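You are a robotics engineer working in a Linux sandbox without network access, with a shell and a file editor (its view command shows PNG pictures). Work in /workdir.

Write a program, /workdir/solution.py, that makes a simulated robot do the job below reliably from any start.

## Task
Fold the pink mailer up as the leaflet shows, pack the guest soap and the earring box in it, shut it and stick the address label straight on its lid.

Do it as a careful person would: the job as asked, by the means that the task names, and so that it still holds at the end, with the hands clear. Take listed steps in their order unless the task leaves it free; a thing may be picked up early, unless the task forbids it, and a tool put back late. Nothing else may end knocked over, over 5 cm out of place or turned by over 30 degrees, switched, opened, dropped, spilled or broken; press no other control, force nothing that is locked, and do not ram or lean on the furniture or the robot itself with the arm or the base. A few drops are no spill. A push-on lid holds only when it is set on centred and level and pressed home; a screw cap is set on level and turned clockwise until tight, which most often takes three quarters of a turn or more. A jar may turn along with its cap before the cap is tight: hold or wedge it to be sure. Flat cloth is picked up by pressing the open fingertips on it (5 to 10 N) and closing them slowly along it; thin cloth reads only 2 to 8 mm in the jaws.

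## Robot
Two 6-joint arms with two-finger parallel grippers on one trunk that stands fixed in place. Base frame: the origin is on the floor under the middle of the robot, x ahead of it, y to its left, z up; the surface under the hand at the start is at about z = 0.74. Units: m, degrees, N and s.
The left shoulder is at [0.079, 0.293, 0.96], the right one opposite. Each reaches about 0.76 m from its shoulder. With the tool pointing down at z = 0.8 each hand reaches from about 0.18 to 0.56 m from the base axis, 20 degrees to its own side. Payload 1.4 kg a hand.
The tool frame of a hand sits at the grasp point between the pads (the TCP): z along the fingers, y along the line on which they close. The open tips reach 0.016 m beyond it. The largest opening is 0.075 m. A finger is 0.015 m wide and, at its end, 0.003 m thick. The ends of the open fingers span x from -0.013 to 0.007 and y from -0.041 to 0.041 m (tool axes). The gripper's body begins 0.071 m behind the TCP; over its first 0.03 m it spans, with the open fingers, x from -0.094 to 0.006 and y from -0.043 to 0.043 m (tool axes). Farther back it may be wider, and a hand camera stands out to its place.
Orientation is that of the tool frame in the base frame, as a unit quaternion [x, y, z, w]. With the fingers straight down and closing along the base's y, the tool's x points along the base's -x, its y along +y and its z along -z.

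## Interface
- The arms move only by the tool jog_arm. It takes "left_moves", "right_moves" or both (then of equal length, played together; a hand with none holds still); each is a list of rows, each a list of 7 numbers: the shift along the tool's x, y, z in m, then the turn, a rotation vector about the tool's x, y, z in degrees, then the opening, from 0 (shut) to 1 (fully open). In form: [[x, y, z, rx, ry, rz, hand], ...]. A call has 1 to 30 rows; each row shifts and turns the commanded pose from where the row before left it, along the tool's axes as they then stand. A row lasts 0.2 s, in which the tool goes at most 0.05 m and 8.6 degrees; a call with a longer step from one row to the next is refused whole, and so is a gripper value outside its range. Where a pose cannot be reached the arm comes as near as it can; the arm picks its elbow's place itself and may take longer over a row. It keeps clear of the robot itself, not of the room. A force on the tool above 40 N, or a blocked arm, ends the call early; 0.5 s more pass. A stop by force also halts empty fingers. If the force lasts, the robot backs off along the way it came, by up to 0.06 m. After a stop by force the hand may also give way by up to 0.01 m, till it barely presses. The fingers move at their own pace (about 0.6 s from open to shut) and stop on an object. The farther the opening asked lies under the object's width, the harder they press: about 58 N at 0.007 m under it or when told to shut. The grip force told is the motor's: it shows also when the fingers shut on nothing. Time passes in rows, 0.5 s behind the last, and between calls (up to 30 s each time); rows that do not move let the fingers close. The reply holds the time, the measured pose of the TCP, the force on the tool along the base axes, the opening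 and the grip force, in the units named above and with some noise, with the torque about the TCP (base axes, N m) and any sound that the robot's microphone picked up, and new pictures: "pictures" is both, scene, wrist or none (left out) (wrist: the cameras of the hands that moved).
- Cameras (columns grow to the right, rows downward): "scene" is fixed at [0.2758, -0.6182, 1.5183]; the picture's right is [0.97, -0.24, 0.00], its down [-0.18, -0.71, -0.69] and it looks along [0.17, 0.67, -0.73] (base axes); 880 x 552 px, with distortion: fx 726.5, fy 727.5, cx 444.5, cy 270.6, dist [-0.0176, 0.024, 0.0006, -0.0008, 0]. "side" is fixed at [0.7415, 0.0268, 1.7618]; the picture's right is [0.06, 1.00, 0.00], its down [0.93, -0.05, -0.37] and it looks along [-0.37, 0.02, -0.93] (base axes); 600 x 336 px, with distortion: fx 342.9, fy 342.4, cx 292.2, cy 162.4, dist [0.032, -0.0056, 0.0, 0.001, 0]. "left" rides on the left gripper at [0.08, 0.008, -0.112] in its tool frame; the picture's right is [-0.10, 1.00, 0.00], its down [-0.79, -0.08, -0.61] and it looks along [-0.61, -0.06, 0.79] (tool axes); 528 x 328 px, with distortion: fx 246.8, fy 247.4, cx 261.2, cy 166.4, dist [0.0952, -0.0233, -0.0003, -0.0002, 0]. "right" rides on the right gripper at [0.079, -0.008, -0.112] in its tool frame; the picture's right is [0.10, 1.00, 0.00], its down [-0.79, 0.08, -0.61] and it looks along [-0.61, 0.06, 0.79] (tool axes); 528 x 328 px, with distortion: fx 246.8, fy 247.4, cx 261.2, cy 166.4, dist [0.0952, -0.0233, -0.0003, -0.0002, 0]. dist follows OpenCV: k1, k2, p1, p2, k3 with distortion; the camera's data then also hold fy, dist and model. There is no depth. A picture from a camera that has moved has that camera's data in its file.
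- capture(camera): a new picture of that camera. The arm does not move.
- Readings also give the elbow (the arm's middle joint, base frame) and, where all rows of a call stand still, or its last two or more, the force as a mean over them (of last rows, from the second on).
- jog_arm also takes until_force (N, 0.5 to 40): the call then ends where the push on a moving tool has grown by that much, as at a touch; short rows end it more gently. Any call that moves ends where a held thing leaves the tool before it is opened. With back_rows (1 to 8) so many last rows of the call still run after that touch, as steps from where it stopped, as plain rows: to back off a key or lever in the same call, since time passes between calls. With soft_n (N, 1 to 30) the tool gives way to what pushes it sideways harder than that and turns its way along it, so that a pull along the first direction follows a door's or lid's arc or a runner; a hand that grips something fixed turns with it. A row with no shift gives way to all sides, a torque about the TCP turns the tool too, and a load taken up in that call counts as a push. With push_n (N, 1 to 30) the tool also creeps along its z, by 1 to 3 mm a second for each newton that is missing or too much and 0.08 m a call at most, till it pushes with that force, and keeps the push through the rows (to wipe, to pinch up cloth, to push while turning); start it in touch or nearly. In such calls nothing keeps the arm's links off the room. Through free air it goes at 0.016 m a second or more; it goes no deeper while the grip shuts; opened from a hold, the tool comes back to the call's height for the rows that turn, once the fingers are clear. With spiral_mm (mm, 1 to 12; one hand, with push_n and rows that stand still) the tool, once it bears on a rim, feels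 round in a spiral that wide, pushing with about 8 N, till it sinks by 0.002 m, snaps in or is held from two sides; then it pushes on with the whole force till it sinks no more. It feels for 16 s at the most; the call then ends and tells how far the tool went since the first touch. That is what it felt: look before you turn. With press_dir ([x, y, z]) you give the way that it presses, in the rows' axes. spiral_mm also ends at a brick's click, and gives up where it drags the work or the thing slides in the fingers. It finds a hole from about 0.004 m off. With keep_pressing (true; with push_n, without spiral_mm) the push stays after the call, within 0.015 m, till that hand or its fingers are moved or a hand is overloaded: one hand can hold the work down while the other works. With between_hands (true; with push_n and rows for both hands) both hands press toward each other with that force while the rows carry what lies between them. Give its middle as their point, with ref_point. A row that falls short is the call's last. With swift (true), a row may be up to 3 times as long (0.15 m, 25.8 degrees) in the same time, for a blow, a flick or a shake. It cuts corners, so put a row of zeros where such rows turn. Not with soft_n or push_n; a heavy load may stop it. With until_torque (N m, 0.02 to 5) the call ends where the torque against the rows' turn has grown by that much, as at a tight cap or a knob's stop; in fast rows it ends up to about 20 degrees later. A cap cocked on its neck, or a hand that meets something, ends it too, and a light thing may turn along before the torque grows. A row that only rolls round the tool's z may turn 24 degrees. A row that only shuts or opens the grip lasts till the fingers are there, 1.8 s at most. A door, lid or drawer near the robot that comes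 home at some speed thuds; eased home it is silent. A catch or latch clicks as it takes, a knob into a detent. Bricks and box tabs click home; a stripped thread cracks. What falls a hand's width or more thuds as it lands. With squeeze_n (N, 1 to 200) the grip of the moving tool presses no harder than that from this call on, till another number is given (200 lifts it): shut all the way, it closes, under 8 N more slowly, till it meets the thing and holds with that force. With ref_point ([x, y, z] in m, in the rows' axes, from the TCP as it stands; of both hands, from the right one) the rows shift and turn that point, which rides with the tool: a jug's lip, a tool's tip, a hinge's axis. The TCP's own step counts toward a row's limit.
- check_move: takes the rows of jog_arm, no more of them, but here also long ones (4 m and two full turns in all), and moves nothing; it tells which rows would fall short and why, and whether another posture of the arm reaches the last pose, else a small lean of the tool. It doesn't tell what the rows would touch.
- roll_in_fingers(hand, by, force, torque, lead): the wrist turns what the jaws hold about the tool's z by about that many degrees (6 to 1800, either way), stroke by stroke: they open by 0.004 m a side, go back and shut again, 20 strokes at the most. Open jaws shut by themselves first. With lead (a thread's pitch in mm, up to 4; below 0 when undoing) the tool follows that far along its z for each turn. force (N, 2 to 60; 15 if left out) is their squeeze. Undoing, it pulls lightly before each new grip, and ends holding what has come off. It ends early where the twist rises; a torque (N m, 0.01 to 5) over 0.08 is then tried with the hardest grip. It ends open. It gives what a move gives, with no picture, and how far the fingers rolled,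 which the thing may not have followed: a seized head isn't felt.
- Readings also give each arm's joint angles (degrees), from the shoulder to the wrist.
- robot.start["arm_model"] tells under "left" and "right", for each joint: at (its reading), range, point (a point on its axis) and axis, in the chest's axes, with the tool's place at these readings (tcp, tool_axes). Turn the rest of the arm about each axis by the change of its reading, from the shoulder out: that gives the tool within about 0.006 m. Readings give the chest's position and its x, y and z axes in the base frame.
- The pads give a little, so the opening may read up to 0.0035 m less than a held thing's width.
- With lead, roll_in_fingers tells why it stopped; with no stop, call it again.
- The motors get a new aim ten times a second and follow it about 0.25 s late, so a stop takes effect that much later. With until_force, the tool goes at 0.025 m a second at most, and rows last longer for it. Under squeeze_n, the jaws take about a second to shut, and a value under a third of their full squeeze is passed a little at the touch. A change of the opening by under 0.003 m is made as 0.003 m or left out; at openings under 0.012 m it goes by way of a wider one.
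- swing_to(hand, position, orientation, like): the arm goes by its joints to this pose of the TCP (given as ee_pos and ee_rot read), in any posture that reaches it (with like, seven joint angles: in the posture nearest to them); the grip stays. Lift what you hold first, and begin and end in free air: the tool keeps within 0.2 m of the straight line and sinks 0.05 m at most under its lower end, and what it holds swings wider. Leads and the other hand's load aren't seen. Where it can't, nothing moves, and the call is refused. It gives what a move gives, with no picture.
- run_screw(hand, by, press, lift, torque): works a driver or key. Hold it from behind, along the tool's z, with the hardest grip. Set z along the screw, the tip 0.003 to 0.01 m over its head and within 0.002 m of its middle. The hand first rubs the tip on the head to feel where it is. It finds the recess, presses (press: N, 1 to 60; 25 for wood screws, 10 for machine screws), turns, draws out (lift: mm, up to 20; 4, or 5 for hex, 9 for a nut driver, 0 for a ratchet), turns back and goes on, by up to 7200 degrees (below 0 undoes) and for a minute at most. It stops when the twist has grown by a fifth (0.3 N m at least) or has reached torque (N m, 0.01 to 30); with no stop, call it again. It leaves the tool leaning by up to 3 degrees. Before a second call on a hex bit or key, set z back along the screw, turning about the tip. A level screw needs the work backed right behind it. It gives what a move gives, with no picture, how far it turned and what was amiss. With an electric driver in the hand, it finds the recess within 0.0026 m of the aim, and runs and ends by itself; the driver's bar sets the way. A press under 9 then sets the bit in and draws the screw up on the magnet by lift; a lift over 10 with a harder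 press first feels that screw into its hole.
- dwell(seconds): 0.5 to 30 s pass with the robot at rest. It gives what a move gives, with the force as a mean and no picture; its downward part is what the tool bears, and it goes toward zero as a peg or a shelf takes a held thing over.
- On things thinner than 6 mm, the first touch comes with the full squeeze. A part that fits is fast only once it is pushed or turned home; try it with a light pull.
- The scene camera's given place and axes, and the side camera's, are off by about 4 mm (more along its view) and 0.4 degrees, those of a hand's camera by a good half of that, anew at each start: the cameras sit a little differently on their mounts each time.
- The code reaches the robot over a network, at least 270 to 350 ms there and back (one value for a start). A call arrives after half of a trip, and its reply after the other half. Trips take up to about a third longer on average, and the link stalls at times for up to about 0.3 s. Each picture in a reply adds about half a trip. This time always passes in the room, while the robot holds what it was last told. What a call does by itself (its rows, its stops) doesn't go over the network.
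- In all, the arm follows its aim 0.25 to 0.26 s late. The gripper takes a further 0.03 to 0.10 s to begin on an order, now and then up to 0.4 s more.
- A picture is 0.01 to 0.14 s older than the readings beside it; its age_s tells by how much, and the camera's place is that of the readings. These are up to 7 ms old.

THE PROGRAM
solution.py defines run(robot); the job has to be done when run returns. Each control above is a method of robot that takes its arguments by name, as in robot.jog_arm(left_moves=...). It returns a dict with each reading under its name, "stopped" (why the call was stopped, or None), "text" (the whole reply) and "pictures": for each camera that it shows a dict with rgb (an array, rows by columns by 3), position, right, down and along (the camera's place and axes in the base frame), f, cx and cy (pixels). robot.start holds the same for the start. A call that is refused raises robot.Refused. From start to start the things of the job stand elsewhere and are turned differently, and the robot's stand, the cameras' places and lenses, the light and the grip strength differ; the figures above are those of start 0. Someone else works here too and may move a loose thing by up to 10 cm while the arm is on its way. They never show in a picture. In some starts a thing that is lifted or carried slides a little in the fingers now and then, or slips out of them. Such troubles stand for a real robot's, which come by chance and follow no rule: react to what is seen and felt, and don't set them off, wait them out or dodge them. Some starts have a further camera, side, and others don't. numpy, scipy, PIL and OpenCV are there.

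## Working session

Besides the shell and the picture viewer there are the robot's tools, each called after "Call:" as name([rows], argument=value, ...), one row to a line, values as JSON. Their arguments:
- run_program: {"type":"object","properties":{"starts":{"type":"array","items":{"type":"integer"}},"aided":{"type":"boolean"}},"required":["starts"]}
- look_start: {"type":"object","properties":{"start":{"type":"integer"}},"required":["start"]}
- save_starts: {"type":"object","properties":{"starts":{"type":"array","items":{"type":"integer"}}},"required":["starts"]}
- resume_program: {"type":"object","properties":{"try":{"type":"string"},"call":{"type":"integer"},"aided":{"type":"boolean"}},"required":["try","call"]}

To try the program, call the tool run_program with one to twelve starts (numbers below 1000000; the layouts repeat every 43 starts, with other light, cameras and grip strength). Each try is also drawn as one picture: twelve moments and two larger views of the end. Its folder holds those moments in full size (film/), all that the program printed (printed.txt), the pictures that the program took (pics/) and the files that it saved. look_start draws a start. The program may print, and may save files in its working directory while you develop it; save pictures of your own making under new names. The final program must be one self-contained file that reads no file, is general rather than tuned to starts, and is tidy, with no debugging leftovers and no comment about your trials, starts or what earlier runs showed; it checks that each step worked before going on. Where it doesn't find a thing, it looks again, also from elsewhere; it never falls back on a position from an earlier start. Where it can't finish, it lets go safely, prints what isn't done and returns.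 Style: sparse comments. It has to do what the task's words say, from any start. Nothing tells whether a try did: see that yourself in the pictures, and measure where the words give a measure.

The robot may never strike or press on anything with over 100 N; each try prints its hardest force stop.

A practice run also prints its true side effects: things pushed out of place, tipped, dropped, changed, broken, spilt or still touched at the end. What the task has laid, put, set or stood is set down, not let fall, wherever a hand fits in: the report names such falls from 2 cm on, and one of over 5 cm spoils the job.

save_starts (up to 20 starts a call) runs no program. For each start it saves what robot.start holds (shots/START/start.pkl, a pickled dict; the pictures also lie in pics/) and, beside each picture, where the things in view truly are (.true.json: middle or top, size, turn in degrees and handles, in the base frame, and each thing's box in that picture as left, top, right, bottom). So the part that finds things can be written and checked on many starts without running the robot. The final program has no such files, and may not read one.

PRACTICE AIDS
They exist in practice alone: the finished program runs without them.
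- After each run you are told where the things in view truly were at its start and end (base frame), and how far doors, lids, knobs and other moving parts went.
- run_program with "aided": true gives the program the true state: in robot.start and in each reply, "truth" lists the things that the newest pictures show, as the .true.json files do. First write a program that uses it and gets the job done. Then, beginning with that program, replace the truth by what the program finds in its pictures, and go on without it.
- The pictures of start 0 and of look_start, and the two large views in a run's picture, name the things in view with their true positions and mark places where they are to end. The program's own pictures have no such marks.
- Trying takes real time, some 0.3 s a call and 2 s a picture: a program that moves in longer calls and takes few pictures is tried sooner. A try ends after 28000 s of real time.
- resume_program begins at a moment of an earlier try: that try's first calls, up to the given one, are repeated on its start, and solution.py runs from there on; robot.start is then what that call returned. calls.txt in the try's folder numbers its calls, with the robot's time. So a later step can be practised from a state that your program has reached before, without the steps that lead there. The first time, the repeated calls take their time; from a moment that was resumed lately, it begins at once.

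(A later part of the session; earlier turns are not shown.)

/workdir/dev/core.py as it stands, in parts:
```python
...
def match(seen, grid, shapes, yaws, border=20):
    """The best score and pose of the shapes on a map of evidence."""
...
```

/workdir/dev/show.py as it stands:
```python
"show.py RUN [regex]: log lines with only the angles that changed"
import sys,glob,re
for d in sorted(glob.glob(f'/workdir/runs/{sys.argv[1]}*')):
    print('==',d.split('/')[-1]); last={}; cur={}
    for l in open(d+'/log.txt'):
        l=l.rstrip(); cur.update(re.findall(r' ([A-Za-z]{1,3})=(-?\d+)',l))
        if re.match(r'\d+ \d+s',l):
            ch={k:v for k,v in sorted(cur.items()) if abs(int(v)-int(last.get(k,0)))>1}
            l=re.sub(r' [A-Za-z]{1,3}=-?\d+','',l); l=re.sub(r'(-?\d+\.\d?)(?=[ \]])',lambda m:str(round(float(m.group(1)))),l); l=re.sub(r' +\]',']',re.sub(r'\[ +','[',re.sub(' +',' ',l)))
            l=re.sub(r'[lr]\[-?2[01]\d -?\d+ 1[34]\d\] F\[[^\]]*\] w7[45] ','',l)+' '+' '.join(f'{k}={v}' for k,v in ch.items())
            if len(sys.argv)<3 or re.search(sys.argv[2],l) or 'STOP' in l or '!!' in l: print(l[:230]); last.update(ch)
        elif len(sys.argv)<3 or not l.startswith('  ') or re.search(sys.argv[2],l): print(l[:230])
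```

```bash
cd /workdir && python3 dev/show.py 054_start68 'side|back|walls|let_go|haul' | sed -n '/## creased/,$p' | cut -c1-170; python3 dev/show.py 054_start43 'side|back|walls|let_go|haul' | sed -n '/## creased/,/## walls/p' | cut -c1-170
```

```text
## creased [380.  -11.2] -88
103 270s take_back_ear:393 l[-90 87 32] F[-5 -7 1] w2 M(1,-0,-1,t22) L=1 LBE=90 RW=34
104 272s haul:405 l[-88 72 31] F[3 7 7] w2 M(-1,-16,-2,t22) 
107 280s raise_back:437 l[-89 47 51] F[-1 -4 10] w2 M(-0,-5,-2) B=58 LBE=92
108 281s raise_back:437 l[-89 48 51] F[-2 -4 9] w2 M(-0,-5,-2) 
111 287s take_back_ear:393 r[90 51 50] F[-1 1 4] w2 M(2,2,-0) 
112 290s raise_back:440 l[-86 38 100] F[0 1 -3] w36 M(2,2,-0) 
113 295s raise_back:442 r[90 22 38] F[0 0 11] w2 M(2,2,-0) B=92 L=-6
115 298s haul:405 r[73 61 38] F[2 -6 13] w2 M(-13,35,3) RBE=92
118 301s raise_back:449 r[90 20 36] F[1 -3 18] w2 M(2,1,-0) 
121 304s trim_back:428 r[90 26 41] F[0 -3 12] w2 M(2,1,-0) B=86
124 310s roll_side:459 l[-197 20 52] F[-1 0 3] w0 M(2,1,-0) 
125 314s roll_side:463 l[-82 23 64] F[-2 -1 4] w70 M(2,1,-0) LI=12 LT=59 LW=90
126 318s roll_side:466 l[-75 28 32] F[-2 -1 2] w35 M(3,1,-0) LI=76 LT=72
127 326s roll_side:467 l[-82 24 28] F[1 1 0] w25 M(3,1,-0) LI=87 LT=74
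130 329s build_walls:519 r[90 22 38] F[0 -3 17] w2 M(2,1,-0) LBE=90
131 332s shut_on_side:474 l[-88 19 25] F[3 5 0] w8 M(3,1,-0) LI=112 LT=68
132 334s stroke_side:483 l[-88 22 27] F[1 2 0] w9 M(3,1,-0) 
133 336s stroke_side:487 l[-88 20 23] F[0 -2 15] w9 M(3,1,-0) 
134 338s stroke_side:487 l[-89 18 16] F[1 0 13] w9 M(3,1,-0) LI=109 LT=71
135 340s stroke_side:489 l[-87 20 17] F[-2 -4 12] w8 M(3,1,-0) 
136 343s open_on_side:494 l[-83 21 35] F[1 1 -4] w21 M(3,1,-0) LI=101 LT=63
137 346s shut_on_side:474 l[-88 20 35] F[4 4 0] w9 M(3,1,-0) LI=112 LT=68
138 349s stroke_side:483 l[-88 20 36] F[0 1 0] w9 M(3,1,-0) 
139 351s stroke_side:487 l[-89 16 30] F[-1 -1 16] w12 M(3,1,-0) LI=107 LT=73
140 353s stroke_side:487 l[-91 17 24] F[1 0 18] w13 M(3,1,-0) 
141 355s stroke_side:489 l[-89 20 27] F[-1 -4 12] w8 M(3,1,-0) LI=114 LT=65
142 358s open_on_side:494 l[-84 21 36] F[1 0 -3] w21 M(3,1,-0) LI=102 LT=62
143 362s shut_on_side:474 l[-88 19 35] F[1 3 0] w9 M(3,1,-0) LI=114 LT=66
144 364s stroke_side:483 l[-88 19 36] F[2 3 0] w9 M(3,1,-0) 
145 366s stroke_side:487 l[-89 18 32] F[-2 -5 20] w9 M(3,1,-0) 
146 368s stroke_side:487 l[-91 17 27] F[-2 -9 26] w9 M(3,1,-0) LI=112 LT=68
147 370s stroke_side:489 l[-89 20 30] F[-4 -10 23] w9 M(3,1,-0) 
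148 373s let_go:509 r[89 8 114] F[1 0 -2] w30 M(3,2,-0) 
151 378s roll_side:459 r[198 20 50] F[0 1 3] w0 M(2,1,-0) LT=70
152 383s roll_side:463 r[84 23 65] F[3 -1 4] w70 M(2,1,-0) LI=110 RBE=98 RI=13 RT=49 RW=91
153 386s roll_side:466 r[76 29 34] F[2 -1 3] w35 M(2,1,-0) RBE=92 RFE=92 RI=57 RT=86 RW=89
154 389s roll_side:467 r[82 22 28] F[-1 0 -1] w26 M(1,1,-0) RBE=89 RFE=89 RI=72
155 392s shut_on_side:474 r[89 21 27] F[-2 3 6] w8 M(1,2,-0) RI=112 RT=68
156 394s stroke_side:483 r[89 23 29] F[1 -1 -1] w9 M(1,2,-0) 
157 397s stroke_side:487 r[90 22 23] F[-1 -2 14] w9 M(1,2,-0) !! heard: click RI=100 RT=80
158 399s stroke_side:487 r[90 20 17] F[1 0 13] w9 M(1,2,-0) 
159 401s stroke_side:489 r[90 23 19] F[-1 -3 7] w8 M(1,2,-0) 
160 404s open_on_side:494 l[-84 20 28] F[-2 -2 2] w21 M(1,2,-0) LI=102 LT=65
161 406s shut_on_side:474 l[-88 19 26] F[-2 -2 11] w8 M(2,3,-0) LI=113 LT=67
162 408s stroke_side:483 l[-89 22 28] F[-1 -2 3] w9 M(2,3,-0) 
163 410s stroke_side:487 l[-88 20 21] F[0 0 13] w9 M(2,3,-0) 
164 413s stroke_side:487 l[-89 19 15] F[0 -1 14] w9 M(2,3,-0) LI=110 LT=70
165 415s stroke_side:489 l[-88 21 16] F[-3 -4 14] w8 M(2,3,-0) 
166 418s open_on_side:494 l[-83 21 37] F[1 1 -1] w21 M(2,3,-0) LI=102 LT=62
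167 421s shut_on_side:474 l[-88 19 36] F[3 3 0] w9 M(3,2,-0) LI=114 LT=66
168 423s stroke_side:483 l[-89 21 37] F[-1 -2 0] w9 M(3,3,-0) 
169 425s stroke_side:487 l[-90 18 31] F[-2 -3 19] w12 M(3,3,-1) LI=109 LT=71
170 428s stroke_side:487 l[-90 18 23] F[0 1 16] w13 M(3,3,-1) 
171 430s stroke_side:489 l[-89 21 25] F[1 -2 11] w8 M(3,3,-1) LI=115 LT=65
172 432s open_on_side:494 l[-84 21 36] F[0 1 -3] w21 M(3,3,-1) LI=103 LT=62
173 436s shut_on_side:474 l[-88 19 35] F[1 1 0] w9 M(3,3,-0) LI=114 LT=66
174 438s stroke_side:483 l[-88 20 36] F[2 2 0] w9 M(3,3,-0) 
175 440s stroke_side:487 l[-89 18 32] F[-2 -6 20] w9 M(3,3,-0) 
176 442s stroke_side:487 l[-91 16 26] F[-4 -11 28] w9 M(3,3,-0) LI=112 LT=68
177 444s stroke_side:489 l[-89 19 31] F[-4 -12 26] w9 M(3,3,-0) 
178 447s let_go:509 l[-88 2 100] F[0 0 -4] w24 M(3,3,-0) LI=68 LT=43 LW=52
179 450s build_walls:530 M(3,3,-0) F=88 L=-1
182 453s haul:405 r[84 15 21] F[2 -2 2] w8 M(-5,5,-7,t1) 
185 457s let_go:509 r[88 5 94] F[-1 1 -2] w24 M(3,1,-0) 
## walls [398.8   9.9] -95
wall 3151
## creased [391.8  44.2] -90
107 296s take_back_ear:393 l[-88 85 34] F[-3 -6 3] w2 M(1,-2,-1,t23) LBE=90 RW=35
108 303s raise_back:437 l[-89 49 51] F[0 -3 8] w2 M(1,0,-2) B=55
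109 304s raise_back:437 l[-89 49 51] F[0 -3 8] w2 M(1,0,-2) 
112 310s take_back_ear:393 r[90 52 50] F[4 -6 3] w2 M(-1,-1,-1) RBE=90
113 312s raise_back:440 l[-87 39 101] F[1 3 -3] w35 M(-1,0,-1) 
114 318s raise_back:442 r[91 26 39] F[0 -1 14] w2 M(-1,0,-1) B=90 L=-2
116 321s haul:405 r[113 36 40] F[-4 -1 7] w2 M(15,16,-5,t3) RBE=84 RW=28
119 324s haul:405 r[105 27 40] F[-4 3 4] w2 M(8,-4,2,t5) RBE=82 RW=20
122 327s raise_back:449 r[99 22 37] F[1 -2 13] w2 M(-1,-1,-1,t5) RW=18
125 330s trim_back:428 r[99 26 40] F[0 -4 11] w2 M(-1,-0,-1,t4) B=86 RW=26
128 336s roll_side:459 l[-196 20 50] F[-1 1 3] w0 M(-1,-1,-1,t4) 
129 340s roll_side:463 l[-80 25 65] F[-1 -2 3] w70 M(0,-1,-1,t4) LBE=98 LI=11 LT=68 LW=91
130 344s roll_side:466 l[-76 28 33] F[-2 -1 4] w35 M(1,1,-2,t3) LBE=92 LFE=92 LI=70 LT=82 RBE=80
131 347s roll_side:467 l[-82 24 29] F[0 0 0] w26 M(2,-1,-1,t3) LBE=90 LFE=89 LI=81 LW=89
134 350s build_walls:519 r[99 22 37] F[-1 1 13] w2 M(-1,-1,-1,t4) RW=16
135 353s shut_on_side:474 l[-91 17 23] F[5 1 1] w9 M(-0,-4,0,t3) LI=110 LT=70 RBE=82
136 355s stroke_side:483 l[-91 19 26] F[0 0 0] w10 M(-0,-4,0,t3) 
137 357s stroke_side:487 l[-91 17 19] F[1 1 7] w9 M(-0,-3,0,t1) RW=13
138 359s stroke_side:487 l[-91 15 13] F[-1 -2 13] w9 M(1,-3,0) LI=108 LT=72
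139 362s stroke_side:489 l[-90 16 14] F[-1 -1 11] w8 M(1,-3,0) 
140 365s open_on_side:494 l[-86 18 35] F[0 0 -2] w21 M(1,-3,-1,t4) LI=101 LT=78 RW=18
141 368s shut_on_side:474 l[-89 16 33] F[4 3 0] w10 M(1,-3,0,t4) 
142 370s stroke_side:483 l[-89 17 34] F[2 1 1] w10 M(1,-3,0,t4) 
143 372s stroke_side:487 l[-90 12 26] F[-1 1 10] w10 M(1,-3,0,t2) RW=16
144 374s stroke_side:487 l[-90 11 20] F[-2 2 12] w11 M(2,-4,0,t1) !! heard: click LT=80 RW=14
145 376s stroke_side:489 l[-89 10 20] F[4 4 4] w9 M(2,-5,1) 
146 380s let_go:509 r[97 8 113] F[0 1 -4] w30 M(2,-6,0) B=91 F=88 RBE=87
149 385s roll_side:459 r[208 18 13] F[0 0 4] w0 M(-2,-2,-1) RW=23
150 390s roll_side:463 r[83 24 65] F[3 -2 4] w70 M(-2,-2,-1) RBE=90 RI=13 RT=53 RW=90
151 394s roll_side:466 r[76 28 32] F[2 -1 4] w36 M(-3,-2,-1) RI=46
152 396s roll_side:467 r[80 25 30] F[-3 2 0] w25 M(-4,-2,-2) RFE=91 RI=60 RT=98
153 400s shut_on_side:474 r[87 22 27] F[-2 3 8] w8 M(-4,-2,-2) RI=110 RT=70
154 402s stroke_side:483 r[87 24 29] F[-2 3 1] w9 M(-4,-2,-2) 
155 404s stroke_side:487 r[88 22 25] F[1 -2 16] w9 M(-4,-2,-1) !! heard: click RI=100 RT=81
156 406s stroke_side:487 r[89 22 18] F[-1 0 15] w10 M(-4,-2,-1) 
157 408s stroke_side:489 r[89 24 20] F[-2 -1 8] w8 M(-4,-2,-1) RFE=89
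158 412s let_go:509 l[-88 -6 94] F[0 0 -3] w24 M(-4,-4,-1) LT=78
159 415s build_walls:530 M(-4,-4,-1) 
162 418s haul:405 r[94 26 22] F[-2 2 3] w8 M(2,2,-3,t1) 
165 422s let_go:509 r[88 12 96] F[0 1 -2] w24 M(0,-1,-1) RI=98
## walls [402.   12.3] -93
```

```bash
cd /workdir && cat > /tmp/latch.py <<'E'
import sys,glob,pickle,re
for d in sorted(glob.glob(f'/workdir/runs/{sys.argv[1]}*')):
    L=[l for l in open(d+'/log.txt')]; cur={}; print(d[-12:])
    for l in L:
        cur.update(re.findall(r' ([A-Za-z]{1,3})=(-?\d+)',l)); m=re.match(r'(\d+) \d+s (roll_side|shut_on_side|stroke_side|trim_back):(\d+) ([lr])\[([^\]]*)\] F\[([^\]]*)\] w(\S+)',l)
        if m:
            h=m.group(4).upper(); p=[round(float(x)) for x in m.group(5).split()]
            print(' ',m.group(1),m.group(2)[:6]+m.group(3),h,p,m.group(6).split(),'w'+m.group(7),'F',cur['F'],'B',cur['B'],'W',cur[h+'W'],'T',cur[h+'T'],'I',cur[h+'I'],'FE',cur[h+'FE'],'BE',cur[h+'BE'],'CLICK' if 'click' in l else '')
E
python3 /tmp/latch.py 054_start | grep -E "start|roll_s46[367]|CLICK" | sed "s/'//g"
```

```text
/054_start43
  129 roll_s463 L [-80, 25, 65] [-1, -2, 3] w69.6 F 81 B 86 W 91 T 68 I 11 FE 94 BE 98 
  130 roll_s466 L [-76, 28, 33] [-2, -1, 4] w34.7 F 81 B 86 W 90 T 82 I 70 FE 92 BE 92 
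  131 roll_s467 L [-82, 24, 29] [0, 0, 0] w26.2 F 81 B 86 W 89 T 82 I 81 FE 89 BE 90 
  144 stroke487 L [-90, 11, 20] [-2, 2, 12] w11.2 F 81 B 86 W 90 T 80 I 101 FE 90 BE 90 CLICK
  150 roll_s463 R [83, 24, 65] [3, -2, 4] w70.0 F 88 B 91 W 90 T 53 I 13 FE 93 BE 90 
  151 roll_s466 R [76, 28, 32] [2, -1, 4] w36.0 F 88 B 90 W 90 T 53 I 46 FE 93 BE 90 
  152 roll_s467 R [80, 25, 30] [-3, 2, 0] w25.2 F 88 B 90 W 90 T 98 I 60 FE 91 BE 90 
  155 stroke487 R [88, 22, 25] [1, -2, 16] w9.1 F 88 B 90 W 90 T 81 I 100 FE 90 BE 90 CLICK
/054_start44
/054_start46
/054_start47
  130 roll_s463 L [-83, 23, 63] [-2, -1, 4] w70.3 F 83 B 86 W 90 T 54 I 13 FE 92 BE 93 
  131 roll_s466 L [-78, 28, 32] [-2, -2, 3] w35.0 F 83 B 86 W 90 T 91 I 53 FE 90 BE 92 
  132 roll_s467 L [-82, 25, 30] [0, 1, 0] w25.2 F 83 B 86 W 89 T 87 I 72 FE 89 BE 89 
  138 stroke487 L [-92, 23, 24] [-1, -4, 16] w9.5 F 83 B 86 W 90 T 81 I 100 FE 90 BE 90 CLICK
  145 roll_s463 R [83, 25, 62] [2, -1, 4] w69.6 F 89 B 90 W 90 T 55 I 13 FE 95 BE 90 
  146 roll_s466 R [76, 30, 34] [1, -2, 3] w35.3 F 89 B 90 W 90 T 99 I 43 FE 93 BE 90 
  147 roll_s467 R [81, 28, 31] [-2, 4, -2] w24.8 F 89 B 90 W 90 T 99 I 58 FE 93 BE 90 
  156 stroke487 R [90, 16, 32] [0, -2, 17] w11.5 F 89 B 90 W 90 T 80 I 100 FE 90 BE 90 CLICK
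/054_start51
/054_start56
  116 roll_s463 L [-82, 23, 63] [-2, -1, 4] w70.5 F 82 B 86 W 90 T 55 I 13 FE 90 BE 91 
  117 roll_s466 L [-75, 28, 34] [-1, 0, 3] w32.7 F 82 B 86 W 90 T 85 I 62 FE 90 BE 91 
  118 roll_s467 L [-80, 24, 30] [1, 0, -1] w25.1 F 82 B 86 W 89 T 89 I 70 FE 89 BE 91 
  124 stroke487 L [-88, 21, 24] [-1, -3, 15] w9.3 F 82 B 86 W 90 T 81 I 99 FE 90 BE 90 CLICK
  131 roll_s463 R [82, 24, 63] [2, -1, 2] w70.5 F 89 B 90 W 90 T 56 I 12 FE 96 BE 90 
  132 roll_s466 R [78, 30, 32] [0, 0, 2] w35.0 F 89 B 90 W 90 T 98 I 48 FE 93 BE 90 
  133 roll_s467 R [83, 26, 29] [0, 3, 0] w23.2 F 89 B 90 W 89 T 98 I 62 FE 91 BE 90 
  136 stroke487 R [90, 23, 24] [1, -2, 14] w9.3 F 89 B 90 W 90 T 81 I 99 FE 90 BE 90 CLICK
/054_start61
  147 roll_s463 L [-82, 23, 62] [-2, -1, 5] w69.6 F 84 B 86 W 90 T 57 I 12 FE 91 BE 91 
  148 roll_s466 L [-78, 28, 32] [2, 1, 2] w33.3 F 84 B 86 W 90 T 93 I 53 FE 90 BE 91 
  149 roll_s467 L [-83, 26, 29] [1, 2, -1] w23.7 F 84 B 86 W 90 T 95 I 65 FE 90 BE 91 
  155 stroke487 L [-89, 24, 26] [-2, -1, 12] w9.3 F 84 B 86 W 90 T 80 I 100 FE 90 BE 90 CLICK
  162 roll_s463 R [80, 20, 63] [2, -1, 4] w69.9 F 89 B 90 W 90 T 57 I 12 FE 96 BE 91 
  163 roll_s466 R [75, 28, 33] [1, -1, 2] w36.0 F 89 B 90 W 90 T 57 I 46 FE 94 BE 91 
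  164 roll_s467 R [79, 24, 30] [-2, 2, 0] w25.2 F 89 B 90 W 90 T 99 I 59 FE 93 BE 90 
  167 stroke487 R [86, 19, 24] [3, -2, 14] w9.3 F 89 B 90 W 90 T 80 I 100 FE 90 BE 90 CLICK
/054_start63
  113 roll_s463 L [-80, 22, 62] [-2, -3, 3] w69.6 F 82 B 86 W 90 T 58 I 12 FE 91 BE 91 
  114 roll_s466 L [-74, 29, 34] [-1, 0, 4] w33.6 F 82 B 86 W 90 T 84 I 61 FE 90 BE 91 
  115 roll_s467 L [-80, 25, 30] [0, 1, -2] w24.8 F 82 B 86 W 90 T 88 I 70 FE 89 BE 91 
  121 stroke487 L [-88, 22, 25] [-1, -3, 17] w9.2 F 82 B 86 W 90 T 80 I 100 FE 90 BE 90 CLICK
  128 roll_s463 R [82, 23, 63] [2, -1, 4] w69.6 F 89 B 91 W 90 T 55 I 13 FE 91 BE 90 
  129 roll_s466 R [76, 29, 33] [1, -1, 2] w35.2 F 89 B 90 W 90 T 99 I 44 FE 90 BE 90 
  130 roll_s467 R [81, 27, 32] [-1, 0, -2] w23.6 F 89 B 90 W 90 T 99 I 60 FE 90 BE 90 
  137 shut_o474 R [89, 17, 34] [-2, 2, 0] w9.2 F 89 B 90 W 90 T 80 I 100 FE 90 BE 90 CLICK
/054_start64
/054_start68
  125 roll_s463 L [-82, 23, 64] [-2, -1, 4] w70.0 F 81 B 86 W 90 T 59 I 12 FE 91 BE 93 
  126 roll_s466 L [-75, 28, 32] [-2, -1, 2] w34.9 F 81 B 86 W 90 T 72 I 76 FE 90 BE 93 
  127 roll_s467 L [-82, 24, 28] [1, 1, 0] w25.4 F 81 B 86 W 89 T 74 I 87 FE 89 BE 91 
  152 roll_s463 R [84, 23, 65] [3, -1, 4] w69.7 F 82 B 86 W 91 T 49 I 13 FE 96 BE 98 
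  153 roll_s466 R [76, 29, 34] [2, -1, 3] w34.9 F 82 B 85 W 89 T 86 I 57 FE 92 BE 92 
  154 roll_s467 R [82, 22, 28] [-1, 0, -1] w25.7 F 82 B 85 W 89 T 87 I 72 FE 89 BE 89 
  157 stroke487 R [90, 22, 23] [-1, -2, 14] w9.4 F 82 B 85 W 90 T 80 I 100 FE 89 BE 89 CLICK
/054_start69
/054_start76
```

```bash
cd /workdir && for s in 47 63 56; do python3 dev/show.py 054_start$s 'take|put|pack|park' | sed -n '/## walls/,/## packed/p' | cut -c1-190; done
```

```text
## walls [403.7   7.7] -94
169 415s take:636 l[-393 122 47] F[1 -1 2] w75 M(3,-4,-1) L=-1
170 417s take:642 l[-393 124 11] F[-1 -1 2] w75 M(3,-4,-1) 
171 421s take:644 l[-392 124 10] F[-3 4 1] w45 M(3,-4,-1) soap(-395,117,9,-120,t0) 
172 423s take:645 l[-392 124 36] F[-1 0 -3] w45 M(3,-4,-1) soap(-395,116,34,-120,t0) 
173 426s pack:683 l[-194 7 81] F[1 0 -3] w45 M(3,-4,-1) soap(-194,2,83,-91,t0) 
176 430s pack:686 l[-33 9 79] F[-3 -4 0] w45 M(3,-4,-1) soap(-30,4,79,-91,t0) 
177 433s put:653 l[-35 5 12] F[-3 -3 7] w45 M(3,-3,-1) soap(-33,1,12,-91,t1) 
178 435s put:654 l[-33 8 13] F[-1 -2 3] w55 M(3,-3,-1) soap(-33,1,12,-91,t0) 
179 437s pack:688 l[-30 -42 107] F[2 3 -1] w55 M(3,-3,-1) 
180 437s pack:86 M(3,-3,-1) 
185 446s take:636 l[-318 -30 45] F[0 0 3] w75 M(3,-4,-1) 
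186 448s take:642 l[-317 -34 10] F[0 0 3] w75 M(3,-4,-1) 
187 453s take:644 l[-317 -33 10] F[1 1 2] w43 M(3,-4,-1) 
188 455s take:645 l[-316 -32 40] F[0 2 -4] w43 M(3,-4,-1) box(-317,-40,39,-16,t0) 
189 455s pack:86 M(3,-4,-1) 
TROUBLE the earring box is not in the fingers ['pack:85', 'pack:680', 'take:645', 'check_hold:650']
193 464s take:636 l[-316 -33 46] F[1 0 2] w74 M(3,-4,-1) 
194 466s take:642 l[-316 -34 10] F[0 0 3] w74 M(3,-4,-1) 
195 470s take:644 l[-316 -33 10] F[1 0 0] w43 M(3,-4,-1) box(-317,-40,9,-15,t0) 
196 472s take:645 l[-316 -32 38] F[-1 0 -2] w43 M(3,-4,-1) box(-317,-39,37,-15,t0) 
197 472s pack:86 M(3,-4,-1) 
TROUBLE the earring box is not in the fingers ['pack:85', 'pack:680', 'take:645', 'check_hold:650']
TROUBLE pack failed: the earring box is not in the fingers ['until:804']
## packed [404.7   7.7] -94
## walls [400.1   6.5] -93
149 386s take:636 l[-236 266 47] F[1 0 2] w75 M(2,1,-1) RFE=89 RI=96 RT=84
150 388s take:642 l[-236 267 11] F[0 -2 2] w75 M(2,1,-1) 
151 393s take:644 l[-236 267 11] F[-1 -5 1] w45 M(2,1,-1) soap(-235,265,9,130,t0) 
152 395s take:645 l[-236 268 36] F[2 8 -2] w45 M(2,1,-1) soap(-235,265,32,130,t0) 
153 399s put:653 l[-327 130 10] F[1 -3 6] w45 M(2,1,-1) soap(-326,128,9,74,t0) 
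154 401s put:654 l[-328 131 10] F[1 -1 1] w55 M(2,1,-1) soap(-326,129,9,74,t0) 
155 403s park:675 l[-328 133 53] F[0 0 -2] w55 M(2,1,-1) 
156 406s take:636 l[-327 131 45] F[0 1 2] w75 M(2,1,-1) 
157 406s pack:86 M(2,1,-1) 
TROUBLE a pose is out of reach ['pack:85', 'pack:680', 'take:642', 'to:67']
160 413s take:636 l[-325 136 45] F[-1 1 2] w75 M(2,1,-1) 
161 415s take:642 l[-325 136 10] F[1 0 2] w75 M(2,1,-1) 
162 420s take:644 l[-325 135 9] F[1 -2 2] w44 M(2,1,-1) soap(-325,128,9,74,t0) 
163 422s take:645 l[-324 135 35] F[2 0 -4] w44 M(2,1,-1) soap(-325,128,33,74,t0) 
164 424s pack:683 l[-193 6 83] F[-1 1 -3] w44 M(2,1,-1) soap(-192,-1,81,89,t1) 
167 428s pack:686 l[-31 8 79] F[-4 -4 0] w44 M(2,2,-1,t1) soap(-32,3,78,89,t1) 
168 431s put:653 l[-35 3 11] F[-5 -6 10] w44 M(3,2,-1) soap(-36,-2,12,89,t0) 
169 433s put:654 l[-32 7 11] F[1 0 2] w54 M(3,3,-1) soap(-36,0,12,89,t0) 
170 436s pack:688 l[-30 -44 107] F[2 4 -2] w54 M(3,4,-1) 
171 436s pack:86 M(3,4,-1) 
176 446s take:636 l[-322 -24 44] F[0 -1 3] w75 M(3,1,-1) 
177 448s take:642 l[-320 -27 8] F[1 -1 2] w75 M(3,1,-1) 
178 452s take:644 l[-319 -27 8] F[-2 2 0] w44 M(3,1,-1) box(-319,-32,9,-18,t0) 
179 454s take:645 l[-320 -25 38] F[0 -1 -4] w44 M(3,1,-1) box(-319,-30,39,-18,t1) 
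180 456s pack:683 l[-192 6 83] F[0 1 -3] w44 M(3,1,-1) box(-193,2,83,-2,t1) 
183 460s pack:686 l[34 9 78] F[-4 -5 -1] w44 M(3,1,-1,t1) soap(-37,-3,13,89,t1) box(33,7,79,-1,t0) 
184 462s put:653 l[31 7 35] F[0 0 2] w44 M(3,1,-1,t1) soap(-37,-3,12,89,t1) box(30,5,36,-1,t1) !! left hand out of reach: row 5 (row 5: the arm would meet the other arm; short by 0.011 m and
185 462s pack:86 M(3,1,-1,t1) soap(-37,-3,13,89,t1) box(31,5,36,-1,t1) 
TROUBLE row 5 (row 5: the arm would meet the other arm; short by 0.011 m and 0.0 degrees) ['pack:85', 'pack:687', 'put:653', 'run:193']
## packed [405.1   5.6] -93
## walls [403.   10.5] -95
149 385s take:636 l[-410 30 47] F[-1 0 1] w75 M(11,-15,-2) 
150 387s take:642 l[-410 30 10] F[0 0 2] w75 M(11,-15,-2) 
151 392s take:644 l[-410 32 9] F[-3 2 4] w45 M(11,-15,-2) soap(-413,25,9,-152,t0) 
152 393s take:645 l[-408 30 36] F[0 1 -4] w45 M(11,-15,-2) soap(-411,23,34,-152,t0) 
153 397s pack:683 l[-194 8 82] F[-1 1 -4] w45 M(11,-15,-2) soap(-194,-2,80,-90,t0) 
156 401s pack:686 l[-32 10 80] F[-2 -4 1] w45 M(11,-15,-2) soap(-34,3,76,-90,t0) 
157 404s put:653 l[-37 5 14] F[-3 -7 15] w45 M(12,-13,-2) soap(-39,-1,12,-90,t0) 
158 406s put:654 l[-35 9 12] F[-2 -3 3] w54 M(10,-14,-3) soap(-40,-1,12,-91,t0) 
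159 409s pack:688 l[-30 -44 106] F[3 2 -1] w54 M(10,-14,-3) 
160 409s pack:86 M(10,-14,-3) 
165 419s take:636 l[-228 195 48] F[0 0 2] w75 M(11,-15,-2) 
166 421s take:642 l[-228 196 12] F[1 0 3] w75 M(11,-15,-2) 
167 425s take:644 l[-228 196 10] F[0 -6 1] w49 M(11,-15,-2) box(-231,190,9,-95,t0) 
168 427s take:645 l[-228 197 35] F[-1 3 -3] w49 M(11,-15,-2) box(-231,190,33,-95,t0) 
169 430s pack:683 l[-196 5 84] F[0 1 -2] w49 M(11,-15,-2) box(-195,-1,84,-91,t0) 
172 434s pack:686 l[34 11 78] F[-2 -2 0] w49 M(11,-15,-2) box(31,7,74,-90,t0) 
173 437s put:653 l[29 7 14] F[-2 -5 14] w49 M(11,-15,-2) box(26,4,12,-90,t0) 
174 439s put:654 l[31 9 12] F[-2 -2 2] w59 M(11,-15,-2) box(26,5,12,-90,t0) !! heard: crack 
175 442s pack:688 l[33 -44 106] F[4 3 -1] w59 M(11,-15,-2) 
176 442s pack:86 M(11,-15,-2) 
## packed [403.9  11.5] -96
```

```bash
cd /workdir && for s in 47 63 56 43 61; do python3 dev/show.py 054_start$s 'lid|fold_over|leave|clear' | sed -n '/## packed/,$p' | cut -c1-190; done
```

```text
## packed [404.7   7.7] -94
203 487s hold_lid:549 l[-66 54 106] F[-2 1 2] w2 M(4,-3,0) soap(-32,0,12,-90,t0) 
206 495s fold_over:566 l[-64 56 106] F[-1 6 1] w2 r[27 50 148] F[1 -3 4] w48 M(6,3,0) soap(-30,6,12,-89,t0) T=119
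207 497s fold_over:570 l[-63 54 107] F[-1 -4 0] w2 r[25 51 138] F[3 -5 6] w10 M(6,-1,-1,t1) soap(-30,2,13,-90,t1) LWg=2 T=164
208 501s leave:576 r[23 42 243] F[0 0 -2] w52 M(6,-1,0) soap(-30,3,12,-89,t0) T=90
209 504s fold_lid_flaps:582 M(6,-1,0) soap(-30,2,12,-89,t0) 
212 512s fold_over:566 l[-63 52 107] F[-1 4 0] w2 r[61 48 103] F[2 -1 0] w48 M(6,-5,0) soap(-30,-1,12,-89,t0) RWg=134
213 515s fold_over:570 l[-66 54 107] F[-4 0 0] w2 r[51 49 101] F[6 -6 3] w6 M(2,-5,-2,t1) soap(-34,0,13,-90,t1) RWg=172 T=88
214 519s leave:576 l[-148 55 152] F[1 -2 -2] w43 M(-1,-3,-2) soap(-37,2,12,-91,t0) 
217 525s fold_over:566 l[-60 46 103] F[-2 -7 1] w48 r[46 50 103] F[1 -1 -1] w6 M(-4,-1,-3) soap(-40,3,12,-92,t0) LWg=132
218 528s fold_over:570 l[-52 50 102] F[-4 -6 3] w7 r[49 48 102] F[6 -2 1] w6 M(-1,-6,-2) soap(-37,-1,12,-91,t0) LWg=172
219 531s leave:576 l[-151 35 107] F[-1 5 -1] w52 M(-2,-4,-2) soap(-38,-0,12,-91,t0) LWg=94
220 535s leave:576 r[153 35 104] F[-1 4 0] w53 M(-4,2,1) soap(-41,4,12,-88,t0) RWg=104
221 538s clear:222 M(-4,2,1) 
## flaps [417.6  14.9] -92
223 544s shut_lid:605 l[-38 -5 119] F[1 6 0] w60 M(6,-25,2) soap(-31,-21,12,-88,t0) L=3 T=90
224 546s shut_lid:608 l[-37 -9 114] F[1 5 3] w54 M(6,-38,2) soap(-30,-33,12,-88,t0) L=-1 T=98
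225 549s shut_lid:608 l[-37 -12 112] F[2 4 1] w54 M(6,-39,2) soap(-30,-35,12,-88,t0) L=2
226 551s shut_lid:608 l[-37 -10 110] F[1 5 0] w54 M(6,-40,1) L=5 T=104
227 553s shut_lid:608 l[-36 -10 105] F[0 3 4] w53 M(7,-40,1) soap(-29,-36,12,-88,t0) L=11 T=111
228 556s shut_lid:608 l[-35 -12 97] F[-2 -1 7] w52 M(8,-40,1) soap(-29,-35,12,-88,t0) L=20 T=116
229 558s shut_lid:608 l[-32 -15 91] F[-2 -1 8] w52 M(11,-37,2) soap(-26,-32,12,-88,t0) L=29
232 563s shut_lid:612 r[65 -22 88] F[12 -2 24] w0 M(-21,13,-5) soap(-59,21,12,-95,t0) L=50 RWg=112 T=92
233 565s shut_lid:613 l[-62 -65 128] F[3 3 -2] w54 M(-45,-51,2,t12) soap(-82,-49,24,-88,t12) L=20 RWg=103
234 568s shut_lid:614 r[66 -18 52] F[1 -1 2] w0 M(-47,-58,2,t10) soap(-84,-56,23,-88,t10) 
235 570s shut_lid:615 r[45 -4 114] F[0 0 -3] w0 M(-48,-58,2,t10) soap(-85,-56,23,-88,t10) 
236 572s clear:220 l[-65 -65 127] F[-1 0 0] w75 M(-47,-59,2) soap(-85,-55,12,-88,t0) L=23 T=90
237 575s clear:222 M(-72,-30,-15) soap(-109,-15,12,-105,t0) L=18 T=85
## shut [357.6  81. ] -103
wall 3363
## packed [405.1   5.6] -93
195 481s hold_lid:549 l[-64 54 109] F[0 1 1] w2 M(3,5,-1) soap(-36,1,12,89,t0) box(31,8,12,-1,t0) 
198 489s fold_over:566 l[-62 56 109] F[0 3 0] w2 r[30 50 143] F[0 0 4] w48 M(4,10,-0) soap(-34,6,12,90,t0) box(32,13,12,-1,t0) L=0 T=126
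199 492s fold_over:570 l[-63 55 109] F[-2 -4 0] w2 r[26 51 139] F[5 -5 8] w14 M(3,7,-1) soap(-35,4,12,89,t0) box(31,10,12,-1,t0) T=156
200 495s leave:576 r[24 42 242] F[-1 2 -2] w52 M(4,6,-1) soap(-35,3,12,90,t0) box(31,9,12,-1,t0) T=86
201 498s fold_lid_flaps:582 M(4,6,-1) 
204 507s fold_over:566 l[-62 54 109] F[-1 -4 0] w2 r[60 48 102] F[2 -3 2] w48 M(4,7,-0) soap(-35,3,12,90,t0) box(31,9,12,-1,t0) RWg=125
205 510s fold_over:570 l[-63 52 109] F[-3 2 3] w2 r[51 52 101] F[4 1 1] w7 M(4,3,-1) soap(-35,-0,12,89,t0) box(32,6,13,-1,t0) RWg=172
206 513s leave:576 l[-146 55 153] F[1 0 -2] w43 M(1,4,-2) soap(-38,1,12,88,t0) box(29,6,13,-3,t0) 
209 520s fold_over:566 l[-60 50 104] F[-1 -6 1] w48 r[47 49 101] F[2 -1 0] w6 M(-5,7,-6) soap(-45,6,12,84,t0) box(23,6,12,-7,t0) LWg=134
210 523s fold_over:570 l[-52 49 101] F[-7 -8 4] w6 r[49 49 101] F[6 1 0] w6 M(1,3,-2) soap(-39,1,12,88,t0) box(29,5,12,-3,t0) LWg=172
211 527s leave:576 l[-150 37 105] F[-1 4 -1] w52 M(-2,3,-3) soap(-42,1,12,87,t0) box(26,4,12,-4,t0) LWg=94
212 531s leave:576 r[152 37 105] F[0 5 -2] w53 M(-4,7,-1) soap(-44,4,12,89,t0) box(24,9,12,-2,t0) RWg=104
213 534s clear:222 M(-4,7,-1) 
## flaps [423.  11.] -94
215 541s shut_lid:605 l[-38 -7 121] F[1 5 0] w60 M(4,-18,3) soap(-36,-22,12,92,t0) box(32,-13,12,1,t0) L=4
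216 543s shut_lid:608 l[-37 -12 114] F[1 3 0] w55 M(5,-32,4) soap(-35,-35,12,93,t0) box(33,-26,12,3,t0) L=-2 T=92
217 545s shut_lid:608 l[-37 -14 112] F[1 4 0] w54 M(5,-34,3) soap(-35,-37,12,93,t0) box(34,-28,12,2,t0) L=1 T=95
218 547s shut_lid:608 l[-38 -11 110] F[1 4 0] w54 M(4,-35,3) soap(-35,-37,12,92,t0) box(34,-29,12,2,t0) L=3 T=101
219 550s shut_lid:608 l[-36 -9 106] F[-1 2 4] w54 M(4,-35,3) L=8 T=109
220 552s shut_lid:608 l[-34 -9 102] F[-4 -3 11] w53 M(5,-34,3) box(34,-28,12,2,t0) L=15 T=116
221 554s shut_lid:608 l[-29 -11 97] F[-3 -2 10] w53 M(9,-30,3) soap(-31,-34,12,93,t0) box(37,-25,12,2,t0) L=24
224 559s shut_lid:612 r[60 -31 89] F[15 -7 27] w0 M(-17,22,-5) soap(-57,20,12,85,t0) box(12,19,12,-6,t0) L=50 T=84
225 561s shut_lid:613 l[-66 -62 131] F[1 2 -2] w51 M(-40,-53,3) soap(-72,-58,12,90,t0) box(5,-56,12,-4,t0) L=24 T=82
226 564s shut_lid:614 r[65 -18 50] F[0 0 1] w0 M(-40,-53,3) soap(-72,-59,12,90,t0) box(5,-57,12,-4,t0) 
227 566s shut_lid:615 r[44 -5 114] F[-1 0 -2] w0 M(-41,-53,3) soap(-73,-58,12,90,t0) box(4,-56,12,-4,t0) 
228 568s clear:220 l[-67 -63 130] F[2 1 -1] w72 M(-41,-53,3) 
229 572s clear:222 M(-60,-27,-12) soap(-94,-25,12,74,t0) box(-18,-43,12,-20,t0) L=18 T=78
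## shut [362.8  67.7] -101
wall 3308
## packed [403.9  11.5] -96
181 454s hold_lid:549 l[-65 54 108] F[0 -5 1] w2 M(12,-14,-2) soap(-39,-1,12,-90,t0) box(26,6,12,-90,t0) 
184 462s fold_over:566 l[-63 51 108] F[-3 -4 1] w2 r[20 76 163] F[0 3 12] w48 M(11,-16,-3) soap(-39,-2,12,-92,t0) box(26,3,12,-91,t0) LWg=3 T=38
185 464s fold_over:570 l[-63 52 108] F[-2 -3 1] w2 r[22 67 144] F[2 -1 6] w0 M(11,-16,-3) soap(-39,-2,12,-91,t0) box(27,4,12,-91,t0) T=27
186 468s leave:576 r[25 44 242] F[0 -1 -4] w52 M(16,-20,-2) soap(-35,-7,13,-91,t0) box(30,-3,12,-92,t0) L=-2 T=18
187 471s fold_lid_flaps:582 M(16,-19,-2) box(30,-3,12,-91,t0) 
190 480s fold_over:566 l[-60 51 110] F[-1 -1 -1] w2 r[60 48 101] F[1 0 1] w47 M(16,-15,-1,t1) soap(-35,-3,13,-90,t1) box(30,2,13,-90,t1) RI=97 RWg=138
191 483s fold_over:570 l[-63 53 110] F[-2 -1 2] w2 r[50 50 99] F[4 -6 1] w7 M(12,-15,-2) soap(-39,-2,13,-90,t0) box(26,3,13,-91,t0) RWg=172
192 486s leave:576 l[-146 53 153] F[0 -1 -2] w43 M(10,-13,-4,t1) soap(-41,0,13,-92,t1) box(24,3,13,-93,t1) LWg=1
195 493s fold_over:566 l[-61 46 101] F[-1 -1 0] w48 r[47 52 102] F[0 4 -1] w6 M(6,-7,-5,t1) soap(-46,6,15,-93,t1) box(20,8,14,-94,t1) LWg=121
196 496s fold_over:570 l[-52 50 99] F[-3 -3 0] w7 r[49 47 100] F[3 1 -1] w6 M(10,-17,-3) soap(-41,-4,13,-91,t0) box(25,-1,13,-92,t0) LWg=172
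197 499s leave:576 l[-150 36 104] F[-1 0 -1] w52 M(10,-14,-4) soap(-41,-1,12,-92,t0) box(24,1,12,-93,t0) LWg=94
198 503s leave:576 r[151 36 104] F[-1 2 -1] w53 M(8,-7,-0) soap(-43,4,12,-89,t0) box(22,10,12,-90,t0) RWg=104
199 507s clear:222 l[-199 -65 139] F[1 4 0] w75 M(8,-7,-0) 
## flaps [410.    9.7] -96
wall 2980
## packed [403.1  11.3] -93
204 506s hold_lid:549 l[-63 53 108] F[-3 4 2] w2 M(-1,1,0) soap(-32,1,12,90,t0) box(30,-1,12,-90,t0) 
207 514s fold_over:566 l[-62 50 108] F[-3 -2 2] w2 r[22 76 162] F[2 0 12] w47 M(-1,-2,-3) soap(-31,-1,12,88,t0) box(31,-5,12,-92,t0) T=38
208 517s fold_over:570 l[-62 51 108] F[0 -7 1] w2 r[23 68 144] F[2 0 8] w0 M(0,-2,-2) soap(-31,-2,12,88,t0) T=26
209 520s leave:576 r[24 44 241] F[0 0 -2] w51 M(4,-7,-2) soap(-28,-6,12,89,t0) box(35,-11,12,-92,t0) F=90 LWg=2 T=17
210 524s fold_lid_flaps:582 M(4,-6,-1) box(35,-10,12,-92,t0) 
213 532s fold_over:566 l[-60 50 109] F[-2 4 -2] w2 r[61 47 103] F[2 -2 1] w48 M(2,-3,-1) soap(-29,-3,12,90,t0) box(33,-6,12,-91,t0) RWg=133
214 535s fold_over:570 l[-63 51 109] F[-2 0 0] w2 r[52 48 100] F[5 -6 3] w6 M(-1,-4,-2) soap(-32,-4,12,89,t0) box(30,-8,12,-92,t0) RWg=172
215 539s leave:576 l[-144 52 154] F[0 1 -2] w43 M(-4,-2,-3) soap(-35,-1,12,87,t0) box(27,-8,12,-93,t0) 
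218 546s fold_over:566 l[-59 49 103] F[-1 0 1] w48 r[48 49 101] F[1 2 0] w6 M(-7,0,-4) soap(-38,2,13,87,t0) box(25,-5,13,-94,t0) LWg=136
219 549s fold_over:570 l[-49 50 100] F[-3 -5 0] w7 r[50 48 100] F[4 -2 0] w6 M(-5,-2,-3) soap(-36,-1,13,88,t0) box(26,-8,12,-93,t0) LWg=172
220 552s leave:576 l[-150 38 106] F[0 4 -1] w52 M(-6,-2,-3) soap(-37,-0,13,87,t0) box(26,-7,12,-93,t0) LWg=94
221 556s leave:576 r[151 37 106] F[0 5 -1] w53 M(-7,3,-1) soap(-38,3,12,90,t0) box(24,-1,12,-92,t0) RWg=104
222 560s clear:222 M(-7,3,-1) 
## flaps [404.   15.3] -94
wall 3272
## packed [402.3  12. ] -95
216 532s hold_lid:549 l[-61 54 108] F[0 -1 3] w2 M(-11,-1,2) soap(-35,-3,12,89,t0) box(30,-2,12,-1,t0) 
219 539s fold_over:566 l[-62 53 108] F[-4 2 4] w2 r[23 73 161] F[1 2 13] w48 M(-13,1,-0) soap(-36,-1,12,87,t0) box(29,-2,12,-3,t0) L=2 T=36
220 542s fold_over:570 l[-62 53 108] F[-2 0 0] w2 r[24 64 141] F[3 -1 5] w0 M(-12,-1,-0) soap(-35,-4,12,88,t0) box(30,-4,12,-2,t0) L=-0 T=20
221 545s leave:576 r[23 39 241] F[0 1 -2] w52 M(-9,-7,1) soap(-34,-10,13,89,t0) box(32,-12,12,-2,t0) LWg=2 T=15
222 548s fold_lid_flaps:582 M(-11,-6,1) box(32,-11,12,-2,t0) 
225 557s fold_over:566 l[-60 51 110] F[-2 2 0] w2 r[59 47 103] F[1 -1 2] w48 M(-11,-3,2) soap(-34,-5,13,90,t0) box(31,-7,12,-1,t0) RWg=138
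226 560s fold_over:570 l[-62 53 109] F[-2 -2 0] w2 r[49 46 101] F[6 -5 2] w6 M(-14,-4,1,t1) soap(-37,-7,14,89,t1) box(28,-8,13,-1,t1) RWg=172
227 564s leave:576 l[-145 53 153] F[1 0 -2] w43 M(-17,0,-0) soap(-40,-2,13,88,t0) box(24,-5,13,-3,t0) L=-2 LWg=0 RI=98
230 571s fold_over:566 l[-59 48 103] F[1 -5 0] w48 r[45 49 103] F[1 1 1] w6 M(-21,5,-2,t1) soap(-44,4,14,86,t1) box(21,-1,13,-4,t1) LWg=129
231 574s fold_over:570 l[-50 50 101] F[-2 -5 0] w7 r[47 45 102] F[3 0 0] w6 M(-16,-4,1) soap(-39,-6,13,89,t0) box(26,-7,12,-2,t0) LWg=172
232 577s leave:576 l[-148 40 105] F[-1 5 -2] w52 M(-17,-2,-0) soap(-40,-3,12,88,t0) box(25,-6,12,-3,t0) LWg=94
233 581s leave:576 r[152 34 106] F[-1 4 -1] w53 M(-18,3,3) soap(-41,1,12,91,t0) box(23,-1,12,0,t0) RWg=104
234 584s clear:222 l[-197 -64 139] F[0 5 0] w75 M(-18,3,3) 
## flaps [405.7  24.9] -97
wall 3322
```

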